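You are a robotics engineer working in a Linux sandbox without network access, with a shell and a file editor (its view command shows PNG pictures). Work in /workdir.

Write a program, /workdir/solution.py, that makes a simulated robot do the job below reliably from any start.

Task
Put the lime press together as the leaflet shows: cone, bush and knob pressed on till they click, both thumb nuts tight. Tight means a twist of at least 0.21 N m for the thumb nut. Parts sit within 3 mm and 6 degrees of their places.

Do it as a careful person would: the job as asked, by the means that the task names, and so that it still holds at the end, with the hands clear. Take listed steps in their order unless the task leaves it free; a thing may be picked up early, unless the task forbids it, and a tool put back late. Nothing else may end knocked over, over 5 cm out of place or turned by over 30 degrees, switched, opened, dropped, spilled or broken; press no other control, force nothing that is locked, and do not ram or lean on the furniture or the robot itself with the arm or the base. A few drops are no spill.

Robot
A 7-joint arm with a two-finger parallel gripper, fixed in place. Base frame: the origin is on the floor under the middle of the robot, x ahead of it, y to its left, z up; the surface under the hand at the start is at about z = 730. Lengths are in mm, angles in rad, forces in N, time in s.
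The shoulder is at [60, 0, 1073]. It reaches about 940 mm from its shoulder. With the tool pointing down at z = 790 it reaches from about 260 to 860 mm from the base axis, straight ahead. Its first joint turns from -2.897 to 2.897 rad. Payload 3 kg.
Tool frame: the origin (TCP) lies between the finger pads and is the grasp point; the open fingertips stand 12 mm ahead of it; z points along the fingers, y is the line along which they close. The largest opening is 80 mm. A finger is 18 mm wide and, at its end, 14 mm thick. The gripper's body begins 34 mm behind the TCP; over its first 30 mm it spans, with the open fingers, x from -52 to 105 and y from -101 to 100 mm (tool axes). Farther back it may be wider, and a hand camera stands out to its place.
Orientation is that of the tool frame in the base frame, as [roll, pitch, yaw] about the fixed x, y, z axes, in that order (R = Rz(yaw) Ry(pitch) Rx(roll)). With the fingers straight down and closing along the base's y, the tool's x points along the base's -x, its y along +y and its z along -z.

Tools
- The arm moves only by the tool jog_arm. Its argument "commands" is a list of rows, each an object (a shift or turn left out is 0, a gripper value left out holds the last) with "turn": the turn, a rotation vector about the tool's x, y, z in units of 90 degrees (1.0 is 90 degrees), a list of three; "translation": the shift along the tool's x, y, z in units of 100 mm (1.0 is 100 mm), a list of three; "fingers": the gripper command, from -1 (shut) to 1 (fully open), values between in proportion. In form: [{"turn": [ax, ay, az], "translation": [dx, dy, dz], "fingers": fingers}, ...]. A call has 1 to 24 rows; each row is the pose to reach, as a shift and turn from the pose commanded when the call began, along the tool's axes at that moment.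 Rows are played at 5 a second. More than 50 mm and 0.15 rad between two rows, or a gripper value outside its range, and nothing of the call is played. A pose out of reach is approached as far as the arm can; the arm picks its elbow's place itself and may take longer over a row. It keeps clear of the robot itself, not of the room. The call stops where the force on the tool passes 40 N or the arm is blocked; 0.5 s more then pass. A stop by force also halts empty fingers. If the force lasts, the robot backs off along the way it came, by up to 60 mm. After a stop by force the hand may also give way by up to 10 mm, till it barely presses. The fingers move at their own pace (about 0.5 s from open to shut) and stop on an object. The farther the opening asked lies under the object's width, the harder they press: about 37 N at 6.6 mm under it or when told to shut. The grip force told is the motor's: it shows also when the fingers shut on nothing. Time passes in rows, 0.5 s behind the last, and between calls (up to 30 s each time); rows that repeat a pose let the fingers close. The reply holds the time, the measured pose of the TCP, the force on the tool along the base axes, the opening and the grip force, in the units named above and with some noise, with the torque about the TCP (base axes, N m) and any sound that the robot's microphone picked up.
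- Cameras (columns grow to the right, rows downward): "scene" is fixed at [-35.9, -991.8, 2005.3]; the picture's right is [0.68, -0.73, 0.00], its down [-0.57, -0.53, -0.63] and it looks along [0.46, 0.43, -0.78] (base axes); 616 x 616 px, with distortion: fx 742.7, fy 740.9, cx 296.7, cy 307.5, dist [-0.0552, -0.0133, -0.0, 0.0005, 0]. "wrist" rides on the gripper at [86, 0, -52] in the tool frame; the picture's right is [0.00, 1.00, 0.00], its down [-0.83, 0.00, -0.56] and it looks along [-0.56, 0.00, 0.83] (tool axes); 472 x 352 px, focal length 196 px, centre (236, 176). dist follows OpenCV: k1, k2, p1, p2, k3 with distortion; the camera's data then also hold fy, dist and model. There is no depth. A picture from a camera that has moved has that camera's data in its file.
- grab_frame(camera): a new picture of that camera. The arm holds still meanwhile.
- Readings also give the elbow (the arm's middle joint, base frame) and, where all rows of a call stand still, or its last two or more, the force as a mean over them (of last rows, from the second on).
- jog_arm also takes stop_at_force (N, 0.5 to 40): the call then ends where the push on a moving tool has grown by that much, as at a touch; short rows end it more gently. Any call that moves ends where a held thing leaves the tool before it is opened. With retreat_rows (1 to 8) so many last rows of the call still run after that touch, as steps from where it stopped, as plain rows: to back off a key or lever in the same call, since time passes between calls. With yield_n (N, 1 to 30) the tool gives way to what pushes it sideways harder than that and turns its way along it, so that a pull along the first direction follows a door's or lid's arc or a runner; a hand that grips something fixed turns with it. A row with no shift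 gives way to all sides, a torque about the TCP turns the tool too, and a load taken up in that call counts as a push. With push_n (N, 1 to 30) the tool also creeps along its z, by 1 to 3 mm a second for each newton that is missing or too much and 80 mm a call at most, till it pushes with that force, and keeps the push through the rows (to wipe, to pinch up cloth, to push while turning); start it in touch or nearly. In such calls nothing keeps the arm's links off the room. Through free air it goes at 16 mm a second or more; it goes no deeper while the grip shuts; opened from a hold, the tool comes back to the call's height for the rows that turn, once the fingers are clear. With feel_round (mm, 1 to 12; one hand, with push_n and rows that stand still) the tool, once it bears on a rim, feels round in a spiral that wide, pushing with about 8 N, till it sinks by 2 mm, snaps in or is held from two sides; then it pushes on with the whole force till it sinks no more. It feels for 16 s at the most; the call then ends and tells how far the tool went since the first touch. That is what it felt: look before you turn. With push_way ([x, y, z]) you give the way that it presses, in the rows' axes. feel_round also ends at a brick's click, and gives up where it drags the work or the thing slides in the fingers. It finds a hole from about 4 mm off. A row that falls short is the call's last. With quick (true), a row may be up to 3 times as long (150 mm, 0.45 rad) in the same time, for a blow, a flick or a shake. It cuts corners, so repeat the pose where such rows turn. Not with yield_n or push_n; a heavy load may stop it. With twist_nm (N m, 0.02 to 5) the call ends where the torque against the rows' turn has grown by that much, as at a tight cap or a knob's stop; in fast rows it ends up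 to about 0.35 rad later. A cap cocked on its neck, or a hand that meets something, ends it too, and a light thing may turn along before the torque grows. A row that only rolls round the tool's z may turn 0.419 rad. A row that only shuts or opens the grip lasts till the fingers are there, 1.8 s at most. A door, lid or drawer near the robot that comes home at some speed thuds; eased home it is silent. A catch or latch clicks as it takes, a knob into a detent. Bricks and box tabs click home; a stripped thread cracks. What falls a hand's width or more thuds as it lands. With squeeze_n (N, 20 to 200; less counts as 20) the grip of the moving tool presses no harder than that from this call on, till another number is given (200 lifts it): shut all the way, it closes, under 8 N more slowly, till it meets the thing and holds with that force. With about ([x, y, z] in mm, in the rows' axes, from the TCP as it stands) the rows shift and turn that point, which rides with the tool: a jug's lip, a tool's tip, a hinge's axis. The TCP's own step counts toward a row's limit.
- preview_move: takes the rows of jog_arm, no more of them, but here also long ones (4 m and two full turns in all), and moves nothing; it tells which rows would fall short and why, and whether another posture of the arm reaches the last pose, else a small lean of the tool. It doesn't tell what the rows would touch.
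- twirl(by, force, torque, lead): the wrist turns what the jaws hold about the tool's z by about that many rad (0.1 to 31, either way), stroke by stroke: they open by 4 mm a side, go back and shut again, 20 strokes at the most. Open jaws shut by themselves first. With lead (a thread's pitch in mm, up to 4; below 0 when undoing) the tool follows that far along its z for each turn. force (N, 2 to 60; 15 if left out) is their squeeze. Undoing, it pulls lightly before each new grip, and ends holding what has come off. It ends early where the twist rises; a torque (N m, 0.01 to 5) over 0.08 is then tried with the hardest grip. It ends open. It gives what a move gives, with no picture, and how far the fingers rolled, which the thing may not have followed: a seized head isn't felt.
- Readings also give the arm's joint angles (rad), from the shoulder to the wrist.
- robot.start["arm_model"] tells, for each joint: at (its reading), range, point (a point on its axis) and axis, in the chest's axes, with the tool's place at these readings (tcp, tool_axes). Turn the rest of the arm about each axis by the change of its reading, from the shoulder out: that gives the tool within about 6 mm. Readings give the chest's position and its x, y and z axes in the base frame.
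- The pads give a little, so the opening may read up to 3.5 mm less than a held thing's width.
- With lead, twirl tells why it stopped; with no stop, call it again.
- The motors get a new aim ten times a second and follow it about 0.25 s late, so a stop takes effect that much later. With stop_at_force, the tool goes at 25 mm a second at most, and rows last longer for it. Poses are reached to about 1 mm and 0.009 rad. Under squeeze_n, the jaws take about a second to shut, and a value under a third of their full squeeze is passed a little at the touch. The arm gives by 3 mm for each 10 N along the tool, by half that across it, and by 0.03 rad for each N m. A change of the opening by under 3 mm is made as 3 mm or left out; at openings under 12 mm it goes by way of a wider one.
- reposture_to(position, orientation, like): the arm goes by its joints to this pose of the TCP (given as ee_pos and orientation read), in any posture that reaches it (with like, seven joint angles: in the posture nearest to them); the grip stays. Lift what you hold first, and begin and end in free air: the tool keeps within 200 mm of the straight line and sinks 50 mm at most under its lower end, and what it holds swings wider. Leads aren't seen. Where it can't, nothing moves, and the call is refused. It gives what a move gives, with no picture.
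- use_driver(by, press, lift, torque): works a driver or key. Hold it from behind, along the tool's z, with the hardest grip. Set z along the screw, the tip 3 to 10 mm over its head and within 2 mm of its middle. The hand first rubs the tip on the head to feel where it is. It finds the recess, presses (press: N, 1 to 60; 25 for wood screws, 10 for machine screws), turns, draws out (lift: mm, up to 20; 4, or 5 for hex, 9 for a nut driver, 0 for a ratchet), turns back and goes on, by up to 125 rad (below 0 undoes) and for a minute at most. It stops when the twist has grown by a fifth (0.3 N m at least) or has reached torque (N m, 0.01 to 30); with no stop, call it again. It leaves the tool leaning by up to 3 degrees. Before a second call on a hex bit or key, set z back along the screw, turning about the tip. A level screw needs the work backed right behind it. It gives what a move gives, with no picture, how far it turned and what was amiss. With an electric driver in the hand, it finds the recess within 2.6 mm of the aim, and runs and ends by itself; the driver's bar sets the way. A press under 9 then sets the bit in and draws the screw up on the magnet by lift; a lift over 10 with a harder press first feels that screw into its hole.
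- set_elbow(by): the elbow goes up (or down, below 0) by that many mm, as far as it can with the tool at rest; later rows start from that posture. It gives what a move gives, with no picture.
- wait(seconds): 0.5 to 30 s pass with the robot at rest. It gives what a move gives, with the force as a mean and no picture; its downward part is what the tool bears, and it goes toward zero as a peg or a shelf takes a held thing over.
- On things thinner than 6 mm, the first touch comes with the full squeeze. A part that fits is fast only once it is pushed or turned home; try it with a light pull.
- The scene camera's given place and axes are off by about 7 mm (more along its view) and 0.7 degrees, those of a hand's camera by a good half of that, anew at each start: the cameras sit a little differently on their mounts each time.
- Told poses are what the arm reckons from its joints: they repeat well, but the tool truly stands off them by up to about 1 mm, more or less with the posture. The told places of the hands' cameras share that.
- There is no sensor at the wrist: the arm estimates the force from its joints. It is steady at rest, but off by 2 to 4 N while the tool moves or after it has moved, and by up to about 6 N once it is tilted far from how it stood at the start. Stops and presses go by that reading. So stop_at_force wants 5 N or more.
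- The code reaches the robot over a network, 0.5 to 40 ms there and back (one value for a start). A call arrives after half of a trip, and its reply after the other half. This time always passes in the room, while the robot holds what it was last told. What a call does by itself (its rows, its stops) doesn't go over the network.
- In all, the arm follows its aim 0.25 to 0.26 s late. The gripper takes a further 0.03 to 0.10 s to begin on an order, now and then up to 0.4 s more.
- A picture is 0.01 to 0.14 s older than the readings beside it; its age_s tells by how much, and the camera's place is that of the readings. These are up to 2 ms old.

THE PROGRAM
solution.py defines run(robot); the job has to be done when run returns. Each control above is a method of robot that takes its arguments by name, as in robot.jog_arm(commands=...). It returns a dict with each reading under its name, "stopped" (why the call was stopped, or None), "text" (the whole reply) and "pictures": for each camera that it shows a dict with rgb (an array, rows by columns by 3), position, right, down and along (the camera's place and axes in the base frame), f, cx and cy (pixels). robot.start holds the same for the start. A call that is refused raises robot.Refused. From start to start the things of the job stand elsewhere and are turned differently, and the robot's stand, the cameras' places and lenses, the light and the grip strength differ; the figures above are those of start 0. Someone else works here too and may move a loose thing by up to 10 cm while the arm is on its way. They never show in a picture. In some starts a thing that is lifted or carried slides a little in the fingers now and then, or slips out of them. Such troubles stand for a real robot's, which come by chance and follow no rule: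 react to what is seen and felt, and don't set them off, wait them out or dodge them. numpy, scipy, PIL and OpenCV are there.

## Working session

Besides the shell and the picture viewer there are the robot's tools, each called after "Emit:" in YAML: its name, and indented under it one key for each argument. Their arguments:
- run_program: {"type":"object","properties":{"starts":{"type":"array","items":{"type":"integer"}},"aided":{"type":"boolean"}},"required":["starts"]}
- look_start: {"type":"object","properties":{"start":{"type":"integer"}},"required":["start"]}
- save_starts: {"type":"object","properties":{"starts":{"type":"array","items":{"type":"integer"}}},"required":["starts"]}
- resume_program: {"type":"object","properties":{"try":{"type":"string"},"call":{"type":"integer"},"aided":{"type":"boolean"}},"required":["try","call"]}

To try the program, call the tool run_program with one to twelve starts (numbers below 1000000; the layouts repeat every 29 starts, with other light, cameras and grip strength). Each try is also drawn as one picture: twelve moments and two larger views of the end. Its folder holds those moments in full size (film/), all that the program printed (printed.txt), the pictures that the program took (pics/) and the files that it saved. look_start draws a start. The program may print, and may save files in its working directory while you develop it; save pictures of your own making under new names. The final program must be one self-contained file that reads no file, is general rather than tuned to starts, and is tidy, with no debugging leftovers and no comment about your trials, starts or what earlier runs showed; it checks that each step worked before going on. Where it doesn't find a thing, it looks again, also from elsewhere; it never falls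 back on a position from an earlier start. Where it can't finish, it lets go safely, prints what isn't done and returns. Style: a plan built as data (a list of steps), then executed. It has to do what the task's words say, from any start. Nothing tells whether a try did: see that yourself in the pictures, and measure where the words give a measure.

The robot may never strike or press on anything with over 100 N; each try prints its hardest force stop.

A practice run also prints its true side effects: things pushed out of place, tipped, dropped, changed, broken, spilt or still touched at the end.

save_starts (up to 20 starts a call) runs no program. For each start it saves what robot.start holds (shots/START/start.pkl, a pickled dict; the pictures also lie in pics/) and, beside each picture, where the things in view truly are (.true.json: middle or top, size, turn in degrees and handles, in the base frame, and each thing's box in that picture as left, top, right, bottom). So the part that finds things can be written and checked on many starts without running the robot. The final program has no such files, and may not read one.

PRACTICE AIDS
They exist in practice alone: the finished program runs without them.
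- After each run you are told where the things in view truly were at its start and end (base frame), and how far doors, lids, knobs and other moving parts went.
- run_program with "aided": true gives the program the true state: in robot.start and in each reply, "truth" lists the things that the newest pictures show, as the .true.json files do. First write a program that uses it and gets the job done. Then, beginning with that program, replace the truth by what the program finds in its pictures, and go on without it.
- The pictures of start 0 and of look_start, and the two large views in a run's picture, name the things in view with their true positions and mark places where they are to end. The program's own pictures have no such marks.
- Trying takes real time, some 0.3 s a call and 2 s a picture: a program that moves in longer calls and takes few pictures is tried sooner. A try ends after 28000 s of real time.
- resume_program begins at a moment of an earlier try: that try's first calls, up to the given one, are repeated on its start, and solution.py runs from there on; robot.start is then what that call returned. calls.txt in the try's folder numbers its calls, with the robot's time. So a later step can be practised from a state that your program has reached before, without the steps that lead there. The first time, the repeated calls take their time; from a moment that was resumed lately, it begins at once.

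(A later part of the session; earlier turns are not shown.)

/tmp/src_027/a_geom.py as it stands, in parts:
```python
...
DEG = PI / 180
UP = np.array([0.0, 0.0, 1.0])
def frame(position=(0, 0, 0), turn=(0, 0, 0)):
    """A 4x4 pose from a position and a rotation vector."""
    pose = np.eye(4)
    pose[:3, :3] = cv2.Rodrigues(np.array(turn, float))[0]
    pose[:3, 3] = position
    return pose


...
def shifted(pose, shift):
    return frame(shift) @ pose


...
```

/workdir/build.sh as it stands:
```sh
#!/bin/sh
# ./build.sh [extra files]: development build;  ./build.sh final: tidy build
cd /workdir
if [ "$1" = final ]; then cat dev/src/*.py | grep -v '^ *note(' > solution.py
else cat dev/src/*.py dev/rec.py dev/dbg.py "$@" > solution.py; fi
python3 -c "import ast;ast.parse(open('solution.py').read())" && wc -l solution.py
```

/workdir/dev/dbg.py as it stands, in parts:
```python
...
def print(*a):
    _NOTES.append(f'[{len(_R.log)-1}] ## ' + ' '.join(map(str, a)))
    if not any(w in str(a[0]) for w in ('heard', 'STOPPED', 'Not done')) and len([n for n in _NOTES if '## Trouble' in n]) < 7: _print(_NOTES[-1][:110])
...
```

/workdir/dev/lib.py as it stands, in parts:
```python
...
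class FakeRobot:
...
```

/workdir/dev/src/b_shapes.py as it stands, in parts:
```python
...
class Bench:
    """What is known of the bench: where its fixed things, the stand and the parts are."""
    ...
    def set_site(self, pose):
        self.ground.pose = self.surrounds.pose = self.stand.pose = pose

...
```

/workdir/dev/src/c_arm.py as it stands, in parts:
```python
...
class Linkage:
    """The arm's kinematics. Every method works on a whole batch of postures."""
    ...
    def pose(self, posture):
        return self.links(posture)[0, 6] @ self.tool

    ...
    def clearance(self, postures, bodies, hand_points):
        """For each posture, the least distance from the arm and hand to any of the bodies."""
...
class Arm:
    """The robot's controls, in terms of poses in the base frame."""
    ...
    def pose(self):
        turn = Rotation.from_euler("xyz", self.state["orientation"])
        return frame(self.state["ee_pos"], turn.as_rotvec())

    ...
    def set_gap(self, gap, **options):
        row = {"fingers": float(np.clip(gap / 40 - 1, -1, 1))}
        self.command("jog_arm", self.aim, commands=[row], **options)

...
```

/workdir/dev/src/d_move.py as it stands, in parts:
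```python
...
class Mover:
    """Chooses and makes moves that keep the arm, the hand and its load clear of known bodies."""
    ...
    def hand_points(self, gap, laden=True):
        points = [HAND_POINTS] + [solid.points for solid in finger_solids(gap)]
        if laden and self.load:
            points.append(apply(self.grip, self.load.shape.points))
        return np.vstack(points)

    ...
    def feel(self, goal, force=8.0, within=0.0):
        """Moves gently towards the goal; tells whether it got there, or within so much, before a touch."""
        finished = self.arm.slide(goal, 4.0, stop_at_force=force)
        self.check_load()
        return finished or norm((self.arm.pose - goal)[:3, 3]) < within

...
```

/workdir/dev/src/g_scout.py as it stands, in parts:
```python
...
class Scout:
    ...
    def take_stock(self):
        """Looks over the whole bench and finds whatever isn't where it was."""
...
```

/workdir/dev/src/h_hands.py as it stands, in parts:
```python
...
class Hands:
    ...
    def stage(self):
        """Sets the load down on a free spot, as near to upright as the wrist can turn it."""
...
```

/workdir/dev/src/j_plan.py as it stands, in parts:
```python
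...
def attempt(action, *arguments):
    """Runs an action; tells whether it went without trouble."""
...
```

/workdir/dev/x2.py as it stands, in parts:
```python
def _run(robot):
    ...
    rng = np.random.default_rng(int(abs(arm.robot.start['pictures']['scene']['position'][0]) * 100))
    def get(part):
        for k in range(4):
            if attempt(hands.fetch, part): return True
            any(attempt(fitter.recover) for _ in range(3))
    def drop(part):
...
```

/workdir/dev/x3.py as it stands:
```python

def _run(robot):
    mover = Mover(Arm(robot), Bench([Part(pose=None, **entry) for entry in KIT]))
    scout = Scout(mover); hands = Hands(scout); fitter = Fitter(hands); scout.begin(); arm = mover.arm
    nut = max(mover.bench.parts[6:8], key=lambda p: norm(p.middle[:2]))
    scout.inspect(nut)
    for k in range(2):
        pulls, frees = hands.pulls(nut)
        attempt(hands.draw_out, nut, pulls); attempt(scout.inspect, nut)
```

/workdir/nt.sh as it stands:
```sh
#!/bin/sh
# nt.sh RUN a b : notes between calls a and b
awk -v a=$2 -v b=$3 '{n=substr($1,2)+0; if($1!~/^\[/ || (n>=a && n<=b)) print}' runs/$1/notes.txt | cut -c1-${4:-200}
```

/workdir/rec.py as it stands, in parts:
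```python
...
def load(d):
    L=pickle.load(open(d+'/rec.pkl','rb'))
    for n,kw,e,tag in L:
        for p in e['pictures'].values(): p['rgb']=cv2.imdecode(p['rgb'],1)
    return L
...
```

```bash
cd /workdir; for s in 26 2 22; do ./nt.sh 033_start$s 28 200 | cut -c1-150; done
```

```text
[32] inspect thumb nut 0.69 [ 816.  -176.2  750.2] t0 (true [816.0, -176.0, 750.0] t0)
[35] hover 0.57 [0.31 0.58 0.  ] cost 2.93 lean 34
[38] draw [-120.    0.    0.] [ 0.71 -0.29 -2.28] [1.1, -0.9, 0.5]
[39] pressing [-0.1, -0.2, 8.1] [ 824.7 -167.   777.1]
[40] drawn [10.8, 0.2, 9.4] [ 708.2 -166.6  760. ] None
[47] inspect thumb nut 0.01 [ 727.5 -179.1  749.9] t180 (true [776.0, -177.0, 750.0] t0)
[47] find thumb nut 0.74 [ 774.9 -177.6  751.2] t0 (true [776.0, -177.0, 750.0] t0)
[52] inspect thumb nut 0.9 [ 775.2 -177.5  750.6] t0 (true [776.0, -177.0, 750.0] t0)
[55] hover 0.93 [-0.05  0.42  0.  ] cost 1.53 lean 20
[58] draw [-120.    0.    0.] [ 0.66 -0.15 -1.82] [-0.9, -0.7, 1.5]
[59] pressing [-1.0, -0.5, 7.8] [ 787.4 -174.6  773.6]
[60] drawn [2.5, 0.5, 7.6] [ 668.  -175.   773.4] None
[67] inspect thumb nut 0.9 [ 666.1 -179.3  750.7] t0 (true [667.0, -179.0, 750.0] t0)
cpu 113 pics 22 calls 68
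[33] inspect thumb nut 0.48 [859.9 -72.1 749.9] t0 (true [860.0, -72.0, 750.0] t0)
[36] hover 0.33 [-0.35 -0.23  0.  ] cost 3.31 lean 36
[39] draw [-110.87  -45.92    0.  ] [ 0.48 -0.25 -2.73] [-2.7, -1.4, -0.2]
[40] pressing [-2.0, -1.7, 7.9] [871.5 -64.7 777.3]
[41] drawn [5.6, 2.8, 8.6] [ 762.2 -108.7  760.5] None
[48] inspect thumb nut 0.05 [ 718.7 -133.1  766. ] t81 (true [689.0, -133.0, 750.0] t0)
[48] find thumb nut 0.63 [807.3 -92.5 749.8] t0 (true [807.0, -92.0, 750.0] t0)
[55] inspect thumb nut 0.78 [807.3 -92.3 750.3] t0 (true [807.0, -92.0, 750.0] t0)
[58] hover 0.55 [-0.86 -1.56  0.  ] cost 1.99 lean 45
[61] draw [-120.    0.    0.] [ 0.32 -0.66 -2.26] [-1.4, -0.9, 0.0]
[62] pressing [-2.2, -0.8, 8.6] [813.2 -96.3 773.1]
[63] drawn [1.2, -0.7, 7.3] [694.4 -96.2 773.3] None
[71] inspect thumb nut 0.7 [697.7 -91.6 749.9] t0 (true [698.0, -92.0, 750.0] t0)
cpu 108 pics 22 calls 72
[32] inspect thumb nut 0.57 [ 801.5 -225.   750.1] t0 (true [801.0, -225.0, 750.0] t0)
[35] hover 0.44 [0.25 0.28 0.  ] cost 2.33 lean 28
[38] draw [-120.    0.    0.] [ 0.08 -0.38 -2.04] [-0.4, -0.7, 3.1]
[39] pressing [-0.7, -0.8, 9.0] [ 812.2 -216.1  777.4]
[40] drawn [6.9, -1.2, 4.4] [ 693.8 -215.6  760.3] None
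[47] inspect thumb nut 0.03 [ 650.5 -240.7  759.8] t45 (true [768.0, -227.0, 750.0] t0)
[47] find thumb nut 0.67 [ 766.9 -226.9  752.1] t0 (true [768.0, -227.0, 750.0] t0)
[51] inspect thumb nut 0.83 [ 767.6 -226.5  751.4] t0 (true [768.0, -227.0, 750.0] t0)
[54] hover 0.62 [-0.85 -0.72  0.  ] cost 1.59 lean 20
[57] draw [-73.91  30.61   0.  ] [ 0.85 -0.49 -1.93] [0.1, -0.4, 2.4]
[58] pressing [-0.5, -0.2, 6.6] [ 779.2 -222.1  775.7]
[59] drawn [1.3, -1.4, 5.3] [ 703.6 -192.7  773.4] None
[68] inspect thumb nut 0.13 [ 725.6 -215.5  761.5] t52 (true [731.0, -212.0, 750.0] t0)
[68] find thumb nut 0.73 [ 731.1 -212.6  750.9] t0 (true [731.0, -212.0, 750.0] t0)
[74] inspect thumb nut 0.7 [ 730.8 -212.2  751.4] t0 (true [731.0, -212.0, 750.0] t0)
cpu 115 pics 24 calls 75
```

```bash
cd /workdir
python3 - <<'E'
s=open('/workdir/dev/x2.py').read()
s=s.replace("any(attempt(fitter.recover) for _ in range(3))","any(attempt(rec) for _ in range(3))")
s=s.replace("    def get(part):","""    def rec():
        mover.failures.append(mover.target)
        if not mover.load and arm.gap > 4: arm.set_gap(arm.gap + 8)
        if arm.aim[2, 3] < 1000: mover.feel(shifted(arm.aim, 30 * UP), 15)
        if mover.load: hands.stage()
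        scout.take_stock()
    def get(part):""").replace("for k in range(4):","for k in range(3):")
open('/workdir/dev/x2.py','w').write(s)
E
./build.sh dev/x2.py
```

```text
1806 solution.py
```

Emit:
run_program:
  starts: [113,204,306]
  aided: true

```text
start 113: the program ran to its end; ended at 1827 s after 768 calls; force stops 0; side effects: press cup was dropped, not set down; press bridge was dropped, not set down; press plunger was dropped, not set down; picture: runs/034_start113/film.png
truly, at the start (base frame, mm): steel juice cup middle [704.0, 211.0, 772.0], turned 16.0 degrees; pip sieve middle [537.0, 25.0, 754.0], turned -164.0 degrees; plunger middle [804.0, 281.0, 804.0], turned -33.0 degrees; cross bar middle [702.0, -286.0, 748.0], turned 41.0 degrees; ribbed cone middle [564.0, 347.0, 760.0], turned -79.0 degrees; guide bush middle [565.0, -208.0, 752.0], turned -146.0 degrees; thumb nut middle [616.0, 154.0, 750.0], turned -27.0 degrees; thumb nut middle [816.0, -176.0, 750.0], turned 52.0 degrees; push knob middle [538.0, -93.0, 757.0], turned -144.0 degrees
truly, at the end (base frame, mm): steel juice cup middle [653.0, 272.0, 772.0], turned 64.0 degrees; pip sieve middle [532.0, 30.0, 754.0], turned -137.0 degrees; plunger middle [552.0, 354.0, 760.0], turned 37.0 degrees; cross bar middle [623.0, -300.0, 748.0], turned -180.0 degrees; ribbed cone middle [519.0, 335.0, 760.0], turned -100.0 degrees; guide bush middle [652.0, -181.0, 752.0], turned 90.0 degrees; thumb nut middle [533.0, 179.0, 750.0], turned 145.0 degrees; thumb nut middle [816.0, -176.0, 750.0], turned 52.0 degrees; push knob middle [533.0, -121.0, 757.0], turned 12.0 degrees; white board middle [662.0, 0.0, 742.0], turned -90.0 degrees; press stand middle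 [682.0, 0.0, 829.0], turned -90.0 degrees
[119] ## Trouble: the sieve isn't where it was
[335] ## Trouble: the plunger can't be found
[373] ## Trouble: the plunger can't be found
[412] ## Trouble: the plunger can't be found
[619] ## Trouble: the fingers met something on the way to the thumb nut
['cup:ok 63', 'sieve:ok 25', 'cone:ok 62', 'plunger:FAIL 128', 'cross bar:ok 23', 'bush:ok 61', 'thumb nut:ok 139', 'knob:ok 40']

start 204: the program ran to its end; ended at 1269 s after 648 calls; force stops 0; side effects: none; picture: runs/034_start204/film.png
truly, at the start (base frame, mm): steel juice cup middle [522.0, 636.0, 772.0], turned -64.0 degrees; pip sieve middle [407.0, 498.0, 754.0], turned -163.0 degrees; plunger middle [373.0, 697.0, 804.0], turned 172.0 degrees; cross bar middle [755.0, 328.0, 748.0], turned -26.0 degrees; ribbed cone middle [368.0, 395.0, 760.0], turned -153.0 degrees; guide bush middle [672.0, 176.0, 752.0], turned 149.0 degrees; thumb nut middle [572.0, 291.0, 750.0], turned -132.0 degrees; thumb nut middle [877.0, 224.0, 750.0], turned -86.0 degrees; push knob middle [790.0, 118.0, 757.0], turned 155.0 degrees
truly, at the end (base frame, mm): steel juice cup middle [482.0, 341.0, 772.0], turned 39.0 degrees; pip sieve middle [269.0, 552.0, 754.0], turned 146.0 degrees; plunger middle [461.0, 712.0, 764.0], turned -31.0 degrees; cross bar middle [651.0, 256.0, 748.0], turned -135.0 degrees; ribbed cone middle [375.0, 446.0, 760.0], turned 172.0 degrees; guide bush middle [673.0, 150.0, 752.0], turned -15.0 degrees; thumb nut middle [572.0, 291.0, 750.0], turned -132.0 degrees; thumb nut middle [417.0, 574.0, 750.0], turned 176.0 degrees; push knob middle [333.0, 616.0, 757.0], turned 78.0 degrees; press stand middle [588.0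, 447.0, 829.0], turned -45.0 degrees; white board middle [574.0, 433.0, 742.0], turned -45.0 degrees
[346] ## Trouble: the bush slipped out of the fingers
['cup:ok 23', 'sieve:ok 22', 'cone:ok 83', 'plunger:ok 22', 'cross bar:ok 22', 'bush:ok 68', 'thumb nut:ok 125', 'knob:ok 63']

start 306: the program ran to its end; ended at 2484 s after 852 calls; force stops 1, the hardest at 40 N; side effects: none; picture: runs/034_start306/film.png
truly, at the start (base frame, mm): steel juice cup middle [514.0, 660.0, 772.0], turned 32.0 degrees; pip sieve middle [256.0, 588.0, 754.0], turned 106.0 degrees; plunger middle [329.0, 790.0, 804.0], turned 150.0 degrees; cross bar middle [743.0, 415.0, 748.0], turned -44.0 degrees; ribbed cone middle [385.0, 454.0, 760.0], turned -52.0 degrees; guide bush middle [698.0, 122.0, 752.0], turned -88.0 degrees; thumb nut middle [628.0, 156.0, 750.0], turned -29.0 degrees; thumb nut middle [698.0, 347.0, 750.0], turned 140.0 degrees; push knob middle [716.0, 185.0, 757.0], turned -137.0 degrees
truly, at the end (base frame, mm): pip sieve middle [278.0, 633.0, 754.0], turned 176.0 degrees; plunger middle [734.0, 475.0, 760.0], turned -167.0 degrees; cross bar middle [615.0, 248.0, 748.0], turned 45.0 degrees; ribbed cone middle [340.0, 483.0, 760.0], turned -64.0 degrees; guide bush middle [383.0, 568.0, 752.0], turned -46.0 degrees; thumb nut middle [679.0, 143.0, 750.0], turned 87.0 degrees; thumb nut middle [554.0, 270.0, 750.0], turned 124.0 degrees; push knob middle [488.0, 334.0, 757.0], turned 123.0 degrees; press stand middle [581.0, 442.0, 829.0], turned -15.0 degrees; white board middle [539.0, 468.0, 742.0], turned -45.0 degrees
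[91] ## Trouble: the cup can't be found
[140] ## Trouble: the cup can't be found
[189] ## Trouble: the cup can't be found
[311] ## Trouble: the plunger can't be found
[390] ## Trouble: the fingers missed the plunger
[463] ## Trouble: the fingers missed the plunger
['cup:FAIL 157', 'sieve:ok 22', 'cone:ok 22', 'plunger:FAIL 146', 'cross bar:ok 48', 'bush:ok 89', 'thumb nut:ok 24', 'knob:ok 76']
```

```bash
cd /workdir; for d in runs/034_*; do echo $d; grep -v "hover\|gap\|heard\|\] grip\|pressing\|drawn" $d/notes.txt | sed 's/  */ /g' | tail -n +10 | cut -c1-125 | head -90; done
```

```text
runs/034_start113
[27] find thumb nut 0.69 [ 817.2 -176.2 751.7] t0 (true [816.0, -176.0, 750.0] t0)
[27] ===== cup
[32] inspect cup 0.79 [704.3 210.6 770.3] t0 (true [704.0, 211.0, 772.0] t0)
[52] stock 0.78 0.79 [ 0.11 -0.24]
[52] find cup 0.55 [706.1 150.8 770.5] t91 (true [705.0, 151.0, 771.0] t90)
[57] inspect cup 0.68 [705.4 151. 770.1] t90 (true [705.0, 151.0, 771.0] t90)
[67] stage [661.02 261.64 774.03] cost 5.78 tilt 90
[77] inspect cup 0.67 [656.1 270.7 770.1] t90 (true [655.0, 271.0, 771.0] t90)
[86] stage [651.78 271.09 783.71] cost 1.7 tilt 0
[97] inspect cup 0.8 [654.1 269.6 770.1] t0 (true [654.0, 270.0, 772.0] t0)
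[106] stage [653.77 269.78 787.8 ] cost 1.65 tilt 0
[110] ===== sieve
[116] inspect sieve 0.82 [537.8 24.8 752.9] t0 (true [537.0, 25.0, 754.0] t0)
[119] ## Trouble: the sieve isn't where it was
[129] stock 0.76 0.78 [ 0.76 -0.5 ]
[129] find sieve 0.67 [567.3 -30.9 753.4] t0 (true [566.0, -30.0, 754.0] t0)
[133] inspect sieve 0.79 [567. -30.6 752.7] t0 (true [566.0, -30.0, 754.0] t0)
[153] stock 0.76 0.78 [ 0.5 -0.48]
[153] find sieve 0.62 [ 623. -171.4 751.9] t0 (true [622.0, -171.0, 754.0] t0)
[160] inspect sieve 0.79 [ 622.4 -170.7 752.9] t0 (true [622.0, -171.0, 754.0] t0)
[169] stage [532.76 29.87 762.76] cost 1.61 tilt 0
[175] ===== cone
[180] inspect cone 0.85 [564.7 347.1 759.1] t0 (true [564.0, 347.0, 760.0] t0)
[200] stock 0.78 0.78 [ 0.25 -0.15]
[200] find cone 0.64 [688.4 370.3 761.2] t90 (true [688.0, 371.0, 760.0] t90)
[204] inspect cone 0.7 [688.3 371.5 758.8] t91 (true [688.0, 371.0, 760.0] t90)
[213] stage [541.1 328.62 771.52] cost 5.25 tilt 90
[221] inspect cone 0.64 [533.2 323.6 758.2] t90 (true [533.0, 323.0, 760.0] t90)
[232] stage [530.04 329.95 759.01] cost 1.06 tilt 0
[244] inspect cone 0.84 [532.5 329.6 759.2] t0 (true [532.0, 329.0, 760.0] t0)
[253] stage [531.59 329.83 759.1 ] cost 1.05 tilt 0
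[257] ===== plunger
[261] inspect plunger 0.72 [804.6 280.8 803.7] t0 (true [804.0, 281.0, 804.0] t0)
[271] stage [622.76 209.92 845.5 ] cost 12.52 tilt 0
[282] inspect plunger 0.81 [623.7 209.5 802.9] t0 (true [623.0, 209.0, 804.0] t0)
[303] stock 0.78 0.79 [ 0.42 -0.36]
[303] find plunger 0.35 [ 596.7 -448.8 790.5] t180 (true [557.0, 342.0, 760.0] t103)
[307] inspect plunger 0.18 [ 606.6 -458.9 789.1] t134 (true [557.0, 342.0, 760.0] t103)
[307] find plunger 0.29 [640.9 -47. 806.6] t0 (true [557.0, 342.0, 760.0] t103)
[315] find plunger 0.27 [818.5 373.3 764.9] t98 (true [557.0, 342.0, 760.0] t103)
[323] find plunger 0.34 [ 607.3 -441.7 792.2] t180 (true [557.0, 342.0, 760.0] t103)
[327] inspect plunger 0.2 [ 634.7 -447. 802.6] t44 (true [557.0, 342.0, 760.0] t103)
[327] find plunger 0.3 [665. -8.7 804. ] t0 (true [557.0, 342.0, 760.0] t103)
[335] find plunger 0.32 [ 596.4 -447.9 790.4] t180 (true [557.0, 342.0, 760.0] t103)
[335] ## Trouble: the plunger can't be found
[344] stock 0.75 0.78 [ 0.63 -0.16]
[348] inspect plunger 0.2 [ 600.6 -452.6 790.7] t180 (true [557.0, 342.0, 760.0] t103)
[348] find plunger 0.3 [651.8 -58.7 804.6] t0 (true [557.0, 342.0, 760.0] t103)
[356] find plunger 0.33 [ 606.5 -440.7 792.2] t180 (true [557.0, 342.0, 760.0] t103)
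[360] inspect plunger 0.18 [ 631.6 -457.4 784.1] t138 (true [557.0, 342.0, 760.0] t103)
[360] find plunger 0.0 None
[368] find plunger 0.33 [ 624.1 -475.6 793.1] t0 (true [557.0, 342.0, 760.0] t103)
[373] inspect plunger 0.29 [ 645.4 -501.1 792.6] t0 (true [557.0, 342.0, 760.0] t103)
[373] find plunger 0.07 [841.3 374.3 745.7] t135 (true [557.0, 342.0, 760.0] t103)
[373] ## Trouble: the plunger can't be found
[383] stock 0.77 0.79 [ 0.43 -0.31]
[383] find plunger 0.32 [818.6 372.6 763.8] t92 (true [557.0, 342.0, 760.0] t103)
[388] inspect plunger 0.14 [824.8 361.7 755. ] t84 (true [557.0, 342.0, 760.0] t103)
[388] find plunger 0.22 [566.6 313.6 764.7] t134 (true [557.0, 342.0, 760.0] t103)
[396] find plunger 0.34 [ 607.7 -441.6 791.6] t180 (true [557.0, 342.0, 760.0] t103)
[400] inspect plunger 0.22 [ 635.2 -447.2 800.3] t44 (true [557.0, 342.0, 760.0] t103)
[400] find plunger 0.07 [847.5 350. 751.4] t138 (true [557.0, 342.0, 760.0] t103)
[408] find plunger 0.39 [829.6 36.3 762.7] t96 (true [557.0, 342.0, 760.0] t103)
[412] inspect plunger 0.19 [844.6 54.9 743.2] t89 (true [557.0, 342.0, 760.0] t103)
[412] review sieve 0.34
[412] find plunger 0.29 [ 849.6 -364. 801.6] t0 (true [557.0, 342.0, 760.0] t103)
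[412] ## Trouble: the plunger can't be found
[421] stock 0.77 0.79 [ 0.42 -0.3 ]
[421] find plunger 0.33 [826.9 373. 766. ] t93 (true [557.0, 342.0, 760.0] t103)
[421] ===== cross bar
[425] inspect cross bar 0.91 [ 702.4 -286.7 747.7] t0 (true [702.0, -286.0, 748.0] t0)
[445] stock 0.77 0.78 [ 0.12 -0.29]
[445] find cross bar 0.88 [ 611. -286.9 748.3] t0 (true [610.0, -286.0, 748.0] t0)
[449] inspect cross bar 0.84 [ 610.7 -286. 747.2] t0 (true [610.0, -286.0, 748.0] t0)
[459] stage [ 624.23 -300.25 755.4 ] cost 12.22 tilt 0
[464] ===== bush
[468] inspect bush 0.92 [ 565.6 -207.9 751.3] t0 (true [565.0, -208.0, 752.0] t0)
[488] stock 0.77 0.79 [ 0.78 -0.26]
[488] find bush 0.79 [ 643.2 -269.2 751.6] t180 (true [642.0, -269.0, 752.0] t180)
[493] inspect bush 0.72 [ 642.4 -268.6 750.8] t180 (true [642.0, -269.0, 752.0] t180)
[502] stage [ 565.72 -183.43 760.51] cost 6.57 tilt 94
[512] inspect bush 0.75 [ 563.5 -180.4 754.2] t89 (true [563.0, -180.0, 756.0] t90)
[521] stage [ 564.32 -181.72 758.6 ] cost 2.4 tilt 4
[531] inspect bush 0.88 [ 564.2 -181.5 751. ] t0 (true [563.0, -181.0, 752.0] t0)
[540] stage [ 651.48 -181.36 764.8 ] cost 1.17 tilt 0
[544] ===== thumb nut
[552] inspect thumb nut 0.88 [616.6 153.9 749.3] t0 (true [616.0, 154.0, 750.0] t0)
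[572] stock 0.79 0.79 [ 0.19 -0.27]
[572] find thumb nut 0.72 [676. 135.7 750.9] t180 (true [675.0, 136.0, 750.0] t180)
[576] inspect thumb nut 0.72 [675.4 136.3 749.8] t180 (true [675.0, 136.0, 750.0] t180)
runs/034_start204
[27] find thumb nut 0.64 [571.2 290.7 750.4] t0 (true [572.0, 291.0, 750.0] t0)
[27] ===== cup
[33] inspect cup 0.8 [521.5 635.8 771.4] t0 (true [522.0, 636.0, 772.0] t0)
[53] stock 0.72 0.73 [ 0.1 -0.25]
[53] find sieve 0.67 [346.4 530.4 753.1] t0 (true [347.0, 530.0, 754.0] t0)
[53] find cup 0.78 [433.7 540. 771.2] t0 (true [434.0, 540.0, 772.0] t0)
[58] inspect cup 0.87 [433.4 539.9 772.2] t0 (true [434.0, 540.0, 772.0] t0)
[67] stage [482.18 340.8 789.85] cost 1.91 tilt 0
[73] ===== sieve
[79] inspect sieve 0.85 [346.2 530.1 754.4] t0 (true [347.0, 530.0, 754.0] t0)
[99] stock 0.75 0.76 [-0.34 -0.07]
[99] find sieve 0.64 [393.8 549.9 752.5] t0 (true [395.0, 550.0, 754.0] t0)
[103] inspect sieve 0.83 [395. 549.2 754.2] t0 (true [395.0, 550.0, 754.0] t0)
[112] stage [268.11 551.49 764.5 ] cost 0.42 tilt 0
[116] ===== cone
[120] inspect cone 0.84 [366.6 394.4 760.7] t0 (true [368.0, 395.0, 760.0] t0)
[140] stock 0.77 0.77 [-0.37 -0.26]
[140] find cone 0.64 [408.4 675.9 764.1] t0 (true [404.0, 670.0, 760.0] t90)
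[144] inspect cone 0.65 [403.3 669. 760.5] t91 (true [404.0, 670.0, 760.0] t90)
[151] draw [ -0. -120. 0.] [ 0.1 1.1 -2.22] [0.3, 0.0, -1.3]
[160] inspect cone 0.0 [402.9 549.1 760.3] t91 (true [404.0, 640.0, 758.0] t145)
[160] find cone 0.72 [402.6 639.5 759.2] t143 (true [404.0, 640.0, 758.0] t145)
[164] inspect cone 0.7 [402.7 640.2 759.5] t142 (true [404.0, 640.0, 758.0] t145)
[174] stage [363.46 446.86 764.08] cost 5.16 tilt 90
[185] inspect cone 0.72 [374.4 446.6 760.5] t89 (true [374.0, 447.0, 760.0] t90)
[194] stage [370.38 446.2 758.63] cost 2.28 tilt 8
[205] inspect cone 0.82 [372.8 443.5 761.4] t0 (true [374.0, 444.0, 760.0] t0)
[214] stage [375.18 446.44 759.9 ] cost 0.7 tilt 0
[218] ===== plunger
[222] inspect plunger 0.85 [371.2 698.1 804.7] t0 (true [372.0, 698.0, 804.0] t0)
[242] stock 0.75 0.76 [-0.43 0.07]
[242] find plunger 0.65 [297.5 646.8 804.7] t0 (true [298.0, 647.0, 804.0] t0)
[246] inspect plunger 0.8 [297.4 646.8 804.8] t0 (true [298.0, 647.0, 804.0] t0)
[255] stage [416.35 573.88 847.3 ] cost 2.08 tilt 0
[259] ===== cross bar
[265] inspect cross bar 0.82 [754.5 328.4 748.3] t0 (true [755.0, 328.0, 748.0] t0)
[287] stock 0.77 0.78 [-0.45 -0.36]
[287] find cross bar 0.83 [688.1 261. 747.9] t0 (true [689.0, 261.0, 748.0] t0)
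[291] inspect cross bar 0.89 [687.8 261. 748.4] t0 (true [689.0, 261.0, 748.0] t0)
[300] stage [651.6 256.43 755.9 ] cost 12.16 tilt 0
[305] ===== bush
[309] inspect bush 0.94 [671.8 175.9 753.5] t0 (true [672.0, 176.0, 752.0] t0)
[329] stock 0.79 0.79 [-0.12 -0.19]
[329] find bush 0.77 [728.4 290.7 752.5] t180 (true [729.0, 291.0, 752.0] t180)
[335] inspect bush 0.78 [728.5 290.6 753. ] t180 (true [729.0, 291.0, 752.0] t180)
[344] stage [690.81 125.49 758.16] cost 6.22 tilt 90
[346] ## [346] STOPPED reposture_to: the held thing left the tool; the commanded pose is now the measured one F=[0.7, -2.2, 0
[346] ## Trouble: the bush slipped out of the fingers
[355] stock 0.77 0.77 [-0.08 -0.01]
[355] find bush 0.55 [711. 248. 753.4] t89 (true [710.0, 248.0, 756.0] t90)
[359] inspect bush 0.66 [709.5 248.1 756.2] t90 (true [710.0, 248.0, 756.0] t90)
[368] stage [655.52 167.91 758.2 ] cost 2.83 tilt 4
[379] inspect bush 0.95 [651.7 170.7 753.4] t0 (true [652.0, 171.0, 752.0] t0)
[388] stage [673.21 150.79 766. ] cost 1.79 tilt 0
[392] ===== thumb nut
[396] inspect thumb nut 0.68 [876.7 223.8 750.6] t0 (true [877.0, 224.0, 750.0] t0)
[407] stage [331.29 615.91 759.2 ] cost 2.73 tilt 0
[418] inspect thumb nut 0.79 [331.4 615.7 751.1] t0 (true [332.0, 616.0, 750.0] t0)
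[441] stock 0.76 0.77 [-0.65 -0.13]
[441] find thumb nut 0.67 [354.4 550.3 750.4] t180 (true [355.0, 551.0, 750.0] t180)
[447] inspect thumb nut 0.7 [354.7 550.1 751.3] t180 (true [355.0, 551.0, 750.0] t180)
[458] stage [326.44 616.19 765. ] cost 9.23 tilt 110
[468] inspect thumb nut 0.6 [326.1 612.2 757.8] t90 (true [327.0, 612.0, 757.0] t90)
[479] stage [331.93 620.9 761.74] cost 5.66 tilt 90
[489] inspect thumb nut 0.53 [328.1 616.4 757.8] t90 (true [329.0, 617.0, 757.0] t90)
[499] stage [332.35 622.78 763.94] cost 5.63 tilt 90
[507] inspect thumb nut 0.56 [337.5 615.9 757.6] t90 (true [338.0, 616.0, 756.0] t90)
[517] stage [332.25 622.49 764.49] cost 5.64 tilt 90
[526] inspect thumb nut 0.53 [330.2 616.2 757.9] t91 (true [331.0, 617.0, 757.0] t90)
[526] review plunger 0.0
[526] find plunger 0.26 [626. 588.5 759.1] t99 (true [461.0, 709.0, 764.0] t94)
[535] stage [436.19 555.1 757.77] cost 2.67 tilt 8
[548] inspect thumb nut 0.85 [439.5 552. 751.1] t0 (true [440.0, 552.0, 750.0] t0)
[548] find plunger 0.21 [488.8 384.2 805.6] t180 (true [461.0, 711.0, 764.0] t94)
[557] stage [417.53 573.91 757.5 ] cost 0.93 tilt 0
[561] ===== knob
[567] inspect knob 0.77 [789.4 118.5 758.1] t0 (true [790.0, 118.0, 757.0] t0)
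[567] find plunger 0.02 [580.5 675.1 746.8] t93 (true [461.0, 712.0, 764.0] t94)
[588] stock 0.78 0.78 [-0.34 -0.17]
[588] find knob 0.77 [728.9 225.6 756.6] t180 (true [729.0, 226.0, 757.0] t180)
[588] find plunger 0.2 [864. 98.5 789.2] t180 (true [461.0, 712.0, 764.0] t94)
[592] inspect knob 0.76 [728. 225.9 757.6] t180 (true [729.0, 226.0, 757.0] t180)
[592] find plunger 0.2 [455. 596. 763.3] t97 (true [461.0, 712.0, 764.0] t94)
[601] stage [332.9 616.16 765.29] cost 7.15 tilt 90
[613] inspect knob 0.61 [332.6 616. 761.5] t91 (true [333.0, 616.0, 761.0] t90)
[613] find plunger 0.09 [621. 197.1 774.1] t92 (true [461.0, 712.0, 764.0] t94)
[622] stage [314.08 637.2 765.77] cost 2.61 tilt 4
[633] inspect knob 0.8 [310.9 636.7 758. ] t0 (true [311.0, 637.0, 757.0] t0)
[633] find plunger 0.17 [412. 437.6 803.5] t0 (true [461.0, 712.0, 764.0] t94)
[642] stage [332.11 616.23 763.2 ] cost 1.73 tilt 0
runs/034_start306
[27] find thumb nut 0.65 [697.5 346.9 749.5] t0 (true [698.0, 347.0, 750.0] t0)
[27] ===== cup
[31] inspect cup 0.82 [514.3 659.5 770.5] t0 (true [514.0, 660.0, 772.0] t0)
[31] find plunger 0.16 [825.4 431.8 747.6] t135 (true [329.0, 790.0, 804.0] t0)
[51] stock 0.71 0.73 [-0.54 -0.12]
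[51] find plunger 0.33 [800.1 121.4 806.3] t180 (true [329.0, 790.0, 804.0] t0)
[51] find cup 0.24 [713.5 430.2 788. ] t131 (true [473.0, 724.0, 771.0] t90)
[59] find cup 0.17 [705.2 450.6 771.3] t99 (true [473.0, 724.0, 771.0] t90)
[67] find cup 0.23 [707.1 441.3 780.6] t102 (true [473.0, 724.0, 771.0] t90)
[75] find cup 0.17 [724.7 439.8 777. ] t42 (true [473.0, 724.0, 771.0] t90)
[83] find cup 0.2 [703.1 450.2 771.9] t101 (true [473.0, 724.0, 771.0] t90)
[91] find cup 0.21 [695.5 456.6 773.4] t180 (true [473.0, 724.0, 771.0] t90)
[91] ## Trouble: the cup can't be found
[100] stock 0.75 0.77 [-0.51 -0.02]
[100] find cup 0.16 [730.8 438.2 769.2] t46 (true [473.0, 724.0, 771.0] t90)
[108] find cup 0.18 [639.9 512.2 768.7] t180 (true [473.0, 724.0, 771.0] t90)
[116] find cup 0.17 [705.9 453.4 769.8] t93 (true [473.0, 724.0, 771.0] t90)
[124] find cup 0.22 [717.3 429.1 790.5] t131 (true [473.0, 724.0, 771.0] t90)
[132] find cup 0.2 [563.4 579. 771.3] t0 (true [473.0, 724.0, 771.0] t90)
[140] find cup 0.2 [705.7 443. 778.5] t50 (true [473.0, 724.0, 771.0] t90)
[140] ## Trouble: the cup can't be found
[149] stock 0.71 0.76 [-0.81 0.07]
[149] find cup 0.25 [723. 426.1 782.1] t124 (true [473.0, 724.0, 771.0] t90)
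[157] find cup 0.18 [520. 610.7 772.6] t180 (true [473.0, 724.0, 771.0] t90)
[165] find cup 0.16 [688. 456.7 774.5] t0 (true [473.0, 724.0, 771.0] t90)
[173] find cup 0.22 [644.4 151.8 771.8] t180 (true [473.0, 724.0, 771.0] t90)
[181] find cup 0.21 [518.4 612. 772.6] t180 (true [473.0, 724.0, 771.0] t90)
[189] find cup 0.32 [858.1 105.4 759.4] t0 (true [473.0, 724.0, 771.0] t90)
[189] ## Trouble: the cup can't be found
[198] stock 0.74 0.74 [-0.21 0.2 ]
[198] ===== sieve
[202] inspect sieve 0.82 [255.9 588.6 753.9] t0 (true [256.0, 588.0, 754.0] t0)
[222] stock 0.72 0.75 [-0.65 -0.48]
[222] find sieve 0.68 [293.3 648.2 752.4] t0 (true [294.0, 647.0, 754.0] t0)
[226] inspect sieve 0.83 [294.2 647.3 753.4] t0 (true [294.0, 647.0, 754.0] t0)
[235] stage [277.84 631.82 764.6 ] cost 0.08 tilt 0
[239] ===== cone
[245] inspect cone 0.86 [384.7 454.4 759.9] t0 (true [385.0, 454.0, 760.0] t0)
[265] stock 0.73 0.75 [-0.65 -0.31]
[265] find cone 0.87 [362.1 535.6 760.3] t0 (true [363.0, 535.0, 760.0] t0)
[269] inspect cone 0.85 [362.8 534.4 760.6] t0 (true [363.0, 535.0, 760.0] t0)
[278] stage [340.82 483.02 759.5 ] cost 0.73 tilt 0
[282] ===== plunger
[287] inspect plunger 0.26 [826.1 118.4 804. ] t0 (true [329.0, 790.0, 804.0] t0)
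[287] review cup 0.06
[287] find plunger 0.26 [478.7 745.1 767.7] t89 (true [329.0, 790.0, 804.0] t0)
[287] find cup 0.25 [536.9 511.4 772.6] t180 (true [473.0, 724.0, 771.0] t90)
[295] find plunger 0.4 [798.4 120.4 803.6] t180 (true [329.0, 790.0, 804.0] t0)
[295] find cup 0.18 [702.1 463. 770.4] t180 (true [473.0, 724.0, 771.0] t90)
[299] inspect plunger 0.26 [822.4 110.1 791.8] t180 (true [329.0, 790.0, 804.0] t0)
[299] find plunger 0.18 [742.4 438. 748.7] t55 (true [329.0, 790.0, 804.0] t0)
[299] find cup 0.31 [212.9 500.6 760.4] t0 (true [473.0, 724.0, 771.0] t90)
[307] find plunger 0.32 [773.3 439.1 766.6] t89 (true [329.0, 790.0, 804.0] t0)
[311] inspect plunger 0.13 [796.3 419.9 766.7] t45 (true [329.0, 790.0, 804.0] t0)
[311] find plunger 0.73 [326.9 793. 804.5] t0 (true [329.0, 790.0, 804.0] t0)
[311] ## Trouble: the plunger can't be found
[321] stock 0.72 0.73 [-0.53 0.15]
[321] find cup 0.25 [707.2 447.8 780.3] t39 (true [473.0, 724.0, 771.0] t90)
[325] inspect plunger 0.79 [329.3 790.1 804. ] t0 (true [329.0, 790.0, 804.0] t0)
[325] find cup 0.18 [146.4 598.1 777.8] t130 (true [473.0, 724.0, 771.0] t90)
[334] stage [552.6 270.79 846. ] cost 2.45 tilt 0
[345] inspect plunger 0.84 [552.6 271.4 803.7] t0 (true [552.0, 271.0, 804.0] t0)
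[345] find cup 0.1 [853.1 96.7 763.8] t50 (true [473.0, 724.0, 771.0] t90)
[365] stock 0.75 0.76 [-0.52 0.04]
[365] find plunger 0.35 [797.1 121.3 806.6] t180 (true [664.0, 438.0, 760.0] t103)
[365] find cup 0.26 [661.8 403.6 772.9] t180 (true [473.0, 724.0, 771.0] t90)
[369] inspect plunger 0.23 [820.8 111.6 793.4] t180 (true [664.0, 438.0, 760.0] t103)
[369] find plunger 0.18 [533.1 490.3 800.2] t0 (true [664.0, 438.0, 760.0] t103)
[369] find cup 0.38 [445.9 776. 752.3] t88 (true [473.0, 724.0, 771.0] t90)
[377] find plunger 0.48 [663. 439.8 764.1] t93 (true [664.0, 438.0, 760.0] t103)
[383] inspect plunger 0.34 [665.2 440.8 766.6] t91 (true [664.0, 438.0, 760.0] t103)
[390] ## Trouble: the fingers missed the plunger
[400] stock 0.69 0.71 [-0.76 0.25]
[400] find plunger 0.31 [825. 86.5 793.4] t180 (true [664.0, 438.0, 760.0] t103)
[400] find cup 0.25 [694.8 448.2 782.8] t125 (true [473.0, 724.0, 771.0] t90)
[404] inspect plunger 0.24 [822.5 110.7 793.3] t180 (true [664.0, 438.0, 760.0] t103)
[404] find plunger 0.05 [575.9 564.4 756.5] t91 (true [664.0, 438.0, 760.0] t103)
[404] find cup 0.16 [602.1 550.2 772.2] t130 (true [473.0, 724.0, 771.0] t90)
[412] find plunger 0.28 [797.3 121.8 808.3] t180 (true [664.0, 438.0, 760.0] t103)
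[412] find cup 0.27 [662.7 405.8 770.3] t180 (true [473.0, 724.0, 771.0] t90)
[420] find plunger 0.3 [703.5 380.8 770.2] t86 (true [664.0, 438.0, 760.0] t103)
[420] find cup 0.24 [678.1 402.7 771. ] t0 (true [473.0, 724.0, 771.0] t90)
[428] find plunger 0.44 [663. 439.5 764.1] t94 (true [664.0, 438.0, 760.0] t103)
[428] find cup 0.23 [691.3 459. 772.4] t180 (true [473.0, 724.0, 771.0] t90)
[434] inspect plunger 0.31 [664.4 442.4 756.7] t104 (true [664.0, 438.0, 760.0] t103)
[434] find cup 0.08 [250.7 654.4 751.6] t93 (true [473.0, 724.0, 771.0] t90)
[438] inspect thumb nut 0.82 [698.1 346.8 750.7] t0 (true [698.0, 347.0, 750.0] t0)
[438] find cup 0.21 [442.7 692.7 772.1] t0 (true [473.0, 724.0, 771.0] t90)
[447] stage [552.04 270.69 756.9 ] cost 0.83 tilt 0
[456] inspect plunger 0.41 [661. 439. 764.2] t96 (true [664.0, 438.0, 760.0] t103)
```

```bash
cd /workdir
d=runs/034_start306; grep "find" $d/notes.txt | head -10 | cut -c1-120; grep -v "find cup\|heard\|\] grip" $d/notes.txt | sed 's/  */ /g' | awk -F'[][]' '$2>=383 && $2<600' | cut -c1-230 | head -50; tail -1 runs/034_*/notes.txt
python3 - <<'E'
import pickle
L=pickle.load(open('/workdir/runs/034_start306/rec.pkl','rb')); last=None
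for i,(n,kw,e,t) in enumerate(L):
    for t in e.get('truth') or []:
        if t['name']=='press stand' and (t['centre'],t['yaw'])!=last: last=(t['centre'],t['yaw']); print(i,last)
E
```

```text
[27] find cross bar 0.84 [742.8 414.6 747.4] t0 (true [743.0, 415.0, 748.0] t0)
[27] find sieve 0.58 [254.8 590.1 752.1] t0 (true [256.0, 588.0, 754.0] t0)
[27] find cone 0.81 [384.4 454.9 759.9] t0 (true [385.0, 454.0, 760.0] t0)
[27] find knob 0.78 [715.6 184.3 756.6] t0 (true [716.0, 185.0, 757.0] t0)
[27] find bush 0.8 [696.8 122.6 752.6] t0 (true [698.0, 122.0, 752.0] t0)
[27] find plunger 0.25 [822.5 117.5 792.3] t180 (true [329.0, 790.0, 804.0] t0)
[27] find cup 0.75 [514.2 659.8 770.7] t0 (true [514.0, 660.0, 772.0] t0)
[27] find thumb nut 0.72 [627.2 155.8 750. ] t0 (true [628.0, 156.0, 750.0] t0)
[27] find thumb nut 0.65 [697.5 346.9 749.5] t0 (true [698.0, 347.0, 750.0] t0)
[31] find plunger 0.16 [825.4 431.8 747.6] t135 (true [329.0, 790.0, 804.0] t0)
[383] inspect plunger 0.34 [665.2 440.8 766.6] t91 (true [664.0, 438.0, 760.0] t103)
[386] hover 0.45 [-1.25 -0.75 2.79] cost 10.58 lean 7
[389] gap 0.0
[390] ## Trouble: the fingers missed the plunger
[400] stock 0.69 0.71 [-0.76 0.25]
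[400] find plunger 0.31 [825. 86.5 793.4] t180 (true [664.0, 438.0, 760.0] t103)
[404] inspect plunger 0.24 [822.5 110.7 793.3] t180 (true [664.0, 438.0, 760.0] t103)
[404] find plunger 0.05 [575.9 564.4 756.5] t91 (true [664.0, 438.0, 760.0] t103)
[412] find plunger 0.28 [797.3 121.8 808.3] t180 (true [664.0, 438.0, 760.0] t103)
[420] find plunger 0.3 [703.5 380.8 770.2] t86 (true [664.0, 438.0, 760.0] t103)
[428] find plunger 0.44 [663. 439.5 764.1] t94 (true [664.0, 438.0, 760.0] t103)
[434] inspect plunger 0.31 [664.4 442.4 756.7] t104 (true [664.0, 438.0, 760.0] t103)
[438] inspect thumb nut 0.82 [698.1 346.8 750.7] t0 (true [698.0, 347.0, 750.0] t0)
[441] hover 0.67 [-0.42 0.62 0. ] cost 0.19 lean 0
[444] gap 28.7
[447] stage [552.04 270.69 756.9 ] cost 0.83 tilt 0
[456] inspect plunger 0.41 [661. 439. 764.2] t96 (true [664.0, 438.0, 760.0] t103)
[459] hover 0.26 [ 0.11 -0.42 1.69] cost 12.75 lean 7
[462] gap 0.0
[463] ## Trouble: the fingers missed the plunger
[473] stock 0.74 0.76 [-0.55 0.14]
[473] find plunger 0.41 [801. 120.9 803.8] t180 (true [664.0, 438.0, 760.0] t103)
[477] inspect plunger 0.24 [814. 105.1 792.3] t43 (true [664.0, 438.0, 760.0] t103)
[477] find plunger 0.14 [657.7 399.9 759.8] t125 (true [664.0, 438.0, 760.0] t103)
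[485] find plunger 0.42 [662.8 439.8 763. ] t95 (true [664.0, 438.0, 760.0] t103)
[491] inspect plunger 0.3 [665. 443.4 755.9] t104 (true [664.0, 438.0, 760.0] t103)
[491] ## Trouble: the plunger can't be reached
[501] stock 0.69 0.75 [-1.18 -0.27]
[501] ===== cross bar
[505] inspect cross bar 0.84 [743.1 415.2 747.7] t0 (true [743.0, 415.0, 748.0] t0)
[508] hover 0.72 [-0.61 0.63 0. ] cost 1.63 lean 10
[511] draw [ 28.28 -28.28 0. ] [-0.02 -0.15 -1.87] [1.3, -0.3, 2.3]
[512] pressing [1.1, -0.5, 8.8] [764.2 404.2 767. ]
[513] drawn [-1.9, -0.3, 8.0] [792.5 375.6 767.2] None
[519] inspect cross bar 0.86 [767.4 394.4 748. ] t0 (true [767.0, 395.0, 748.0] t0)
[524] hover 0.67 [-0.2 2.12 0. ] cost 1.48 lean 10
[527] draw [ -0. -120. 0.] [ 0.65 0.05 -1.77] [2.6, -0.7, 0.9]
[528] pressing [0.3, -2.6, 8.7] [792.7 381.1 767.2]
[529] drawn [1.5, 1.4, 6.9] [793.2 263.2 767.2] None
[536] inspect cross bar 0.76 [768.2 279. 745.5] t0 (true [769.0, 278.0, 748.0] t0)
[541] hover 0.81 [0.22 1.11 0. ] cost 0.09 lean 0
[544] gap 31.8
[558] stock 0.71 0.74 [-0.51 -0.02]
[558] find cross bar 0.81 [719.5 224.1 745.7] t0 (true [720.0, 224.0, 748.0] t0)
[562] inspect cross bar 0.8 [719. 224.2 747.8] t0 (true [720.0, 224.0, 748.0] t0)
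[568] inspect knob 0.77 [718.5 178.5 757.4] t0 (true [719.0, 178.0, 757.0] t0)
[571] hover 0.67 [ 0.44 -0.84 0. ] cost 0.25 lean 0
[574] gap 36.5
[577] stage [467.06 356.01 764.29] cost 1.56 tilt 0
[588] inspect cross bar 0.65 [719.3 224. 747.2] t0 (true [720.0, 224.0, 748.0] t0)
8 ([553.0, 482.0, 829.0], -45.0)
797 ([581.0, 442.0, 829.0], -15.0)tail: option used in invalid context -- 1
```

```bash
cd /workdir; d=runs/034_start306; grep -v "find cup\|find plunger\|\] grip" $d/notes.txt | sed 's/  */ /g' | awk -F'[][]' '$2>=590' | cut -c1-230 | grep -n "" | tail -42; for d in runs/034_*; do tail -n 1 $d/notes.txt; done
```

```text
19:[675] inspect bush 0.72 [392.3 559.8 755.5] t89 (true [392.0, 559.0, 756.0] t90)
20:[680] hover 0.98 [0.46 0.11 1.14] cost 5.06 lean 21
21:[683] gap 26.5
22:[686] stage [401.33 549.89 761.06] cost 3.28 tilt 8
23:[698] inspect bush 0.89 [403.6 547.5 752.1] t0 (true [403.0, 547.0, 752.0] t0)
24:[701] hover 0.92 [ 0.57 -0.95 0. ] cost 0.07 lean 0
25:[704] gap 27.2
26:[707] stage [383.73 567.71 765.4 ] cost 1.38 tilt 0
27:[711] ===== thumb nut
28:[717] inspect thumb nut 0.54 [627.1 155.1 750.6] t0 (true [628.0, 156.0, 750.0] t0)
29:[720] hover 0.68 [ 0.7 -0.01 0. ] cost 0.07 lean 0
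30:[723] gap 29.3
31:[727] ## [727] heard thud in jog_arm
32:[737] stock 0.68 0.68 [-0.05 0.03]
33:[737] find thumb nut 0.64 [713.3 235. 748.1] t0 (true [714.0, 236.0, 750.0] t0)
34:[743] inspect thumb nut 0.86 [713.9 235.3 750.6] t0 (true [714.0, 236.0, 750.0] t0)
35:[746] hover 0.74 [0.11 0.08 0. ] cost 0.11 lean 0
36:[749] gap 28.6
37:[752] stage [678.88 142.51 756.6 ] cost 1.3 tilt 0
38:[757] ===== knob
39:[761] inspect knob 0.76 [466.9 356.6 756.9] t0 (true [467.0, 356.0, 757.0] t0)
40:[764] hover 0.76 [ 0.09 -0.18 0. ] cost 0.07 lean 0
41:[767] gap 36.4
42:[771] ## [771] heard thud in jog_arm
43:[781] stock 0.75 0.75 [-0.18 -0.13]
44:[781] find knob 0.63 [695.2 356.6 754.1] t180 (true [695.0, 357.0, 757.0] t180)
45:[786] inspect knob 0.81 [694.4 357.3 757.1] t180 (true [695.0, 357.0, 757.0] t180)
46:[789] hover 0.82 [ 0.54 -0.3 0. ] cost 13.91 lean 28
47:[792] gap 36.5
48:[795] stage [467.63 354.58 763.13] cost 6.14 tilt 94
49:[797] ## [797] STOPPED reposture_to: the force on the tool passed its limit at 40 N (the readings are from after the stop); the commanded pose is now the measured one F=[1.7, -3.1, 0.9] p=[564.8, 383.2, 857.6]
50:[797] ## Trouble: a move ended early: the force on the tool passed its limit at 40 N (the readings are from after the stop); the commanded pose is now the measured one
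51:[799] stage [466.73 355.62 763.34] cost 6.03 tilt 94
52:[813] stock 0.13 0.74 [ -8.79 -48.39]
53:[817] inspect knob 0.65 [466.4 357.4 761.3] t92 (true [466.0, 357.0, 761.0] t90)
54:[821] hover 0.73 [-0.22 -0.87 -1.03] cost 5.09 lean 63
55:[824] gap 37.2
56:[827] stage [485.19 333.61 762.51] cost 1.58 tilt 0
57:[839] inspect knob 0.81 [491.5 327.9 757.5] t0 (true [492.0, 328.0, 757.0] t0)
58:[842] hover 0.87 [0.27 0.16 0. ] cost 0.07 lean 0
59:[845] gap 36.5
60:[848] stage [488.72 334.46 763. ] cost 1.48 tilt 0
cpu 2064 pics 226 calls 768
cpu 585 pics 176 calls 647
cpu 6988 pics 259 calls 853
```

```bash
cd /workdir; cat > /tmp/t44.py <<'E'
exec(open('/workdir/dev/lib.py').read())
L=pickle.load(open('runs/034_start306/rec.pkl','rb'))
for i in range(793,801):
    n,kw,e,t=L[i]; print(i,n,np.array(e.get('joint angles',[])),e.get('ee_pos'),e.get('orientation'),e.get('clock'),np.array(kw.get('like',[])),np.array(kw.get('position',[])))
lk=Linkage(L[0][2]); a=np.array(L[796][2]['joint angles']); b=np.array(L[797][1]['like']); c=np.array(L[797][2]['joint angles'])
print('frac',(c-a)/(b-a))
bench=Bench([]); bench.set_site(frame((553,482,742),45*DEG*UP)); m=Mover(Arm(FakeRobot(L[0][2])),bench); pts=m.hand_points(37)
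path=np.linspace(a,b,21)
print(lk.clearance(path,[bench.stand],pts)); print([tuple(lk.pose(q)[:3,3].round()) for q in path[::2]])
print('at stop',lk.clearance(c[None],[bench.stand],pts))
E
python3 /tmp/t44.py; python3 - <<'E'
import pickle
L=pickle.load(open('/workdir/runs/034_start306/rec.pkl','rb')); print(L[797][2]['stopped']); print(L[797][2].keys())
E
```

```text
793 jog_arm [ 0.21  0.94  0.28  1.46  0.39  0.73 -1.75] [695.0, 354.6, 787.8] [-3.138, 0.49, -1.307] 2363.9 [] []
794 grab_frame [] None None None [] []
795 grab_frame [] None None None [] []
796 jog_arm [ 0.2   0.83  0.29  1.5   0.38  0.8  -1.71] [695.1, 355.1, 848.4] [-3.138, 0.489, -1.306] 2366.1 [] []
797 reposture_to [0.35 0.66 0.23 1.7  0.3  1.04 0.87] [564.8, 383.2, 857.6] [3.124, -0.452, 2.644] 2370.2 [-0.4   0.64  0.99  2.32  1.58  0.4   0.43] [467.63 354.58 848.13]
798 jog_arm [0.35 0.61 0.23 1.69 0.3  1.09 0.89] [565.3, 383.7, 887.4] [3.124, -0.452, 2.644] 2372.3 [] []
799 grab_frame [] None None None [] []
800 jog_arm [0.33 0.45 0.24 1.62 0.3  1.31 0.95] [564.6, 382.7, 1007.6] [3.126, -0.452, 2.644] 2376.4 [] []
frac [-0.27  0.9  -0.09  0.23 -0.07 -0.57  1.21]
[60.   54.94 47.27 37.35 31.51 32.16 30.03 27.35 23.64 20.9  20.5  21.46 24.76 30.01 30.04 31.48 35.62 42.25 53.99 60.   60.  ]
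[(np.float64(695.0), np.float64(355.0), np.float64(848.0)), (np.float64(677.0), np.float64(362.0), np.float64(847.0)), (np.float64(658.0), np.float64(368.0), np.float64(847.0)), (np.float64(639.0), np.float64(372.0), np.float64(848.0)), (np.float64(619.0), np.float64(375.0), np.float64(850.0)), (np.float64(598.0), np.float64(376.0), np.float64(852.0)), (np.float64(576.0), np.float64(376.0), np.float64(853.0)), (np.float64(552.0), np.float64(374.0), np.float64(853.0)), (np.float64(526.0), np.float64(369.0), np.float64(853.0)), (np.float64(498.0), np.float64(363.0), np.float64(851.0)), (np.float64(468.0), np.float64(355.0), np.float64(848.0))]
at stop [-1.57]
the force on the tool passed its limit at 40 N (the readings are from after the stop); the commanded pose is now the measured one
dict_keys(['stopped', 'clock', 'ee_pos', 'orientation', 'contact_force', 'ft_torque', 'finger_gap', 'grasp_force', 'joint angles', 'elbow', 'chest position', 'chest axes', 'stops so far', 'truth', 'pictures'])
```

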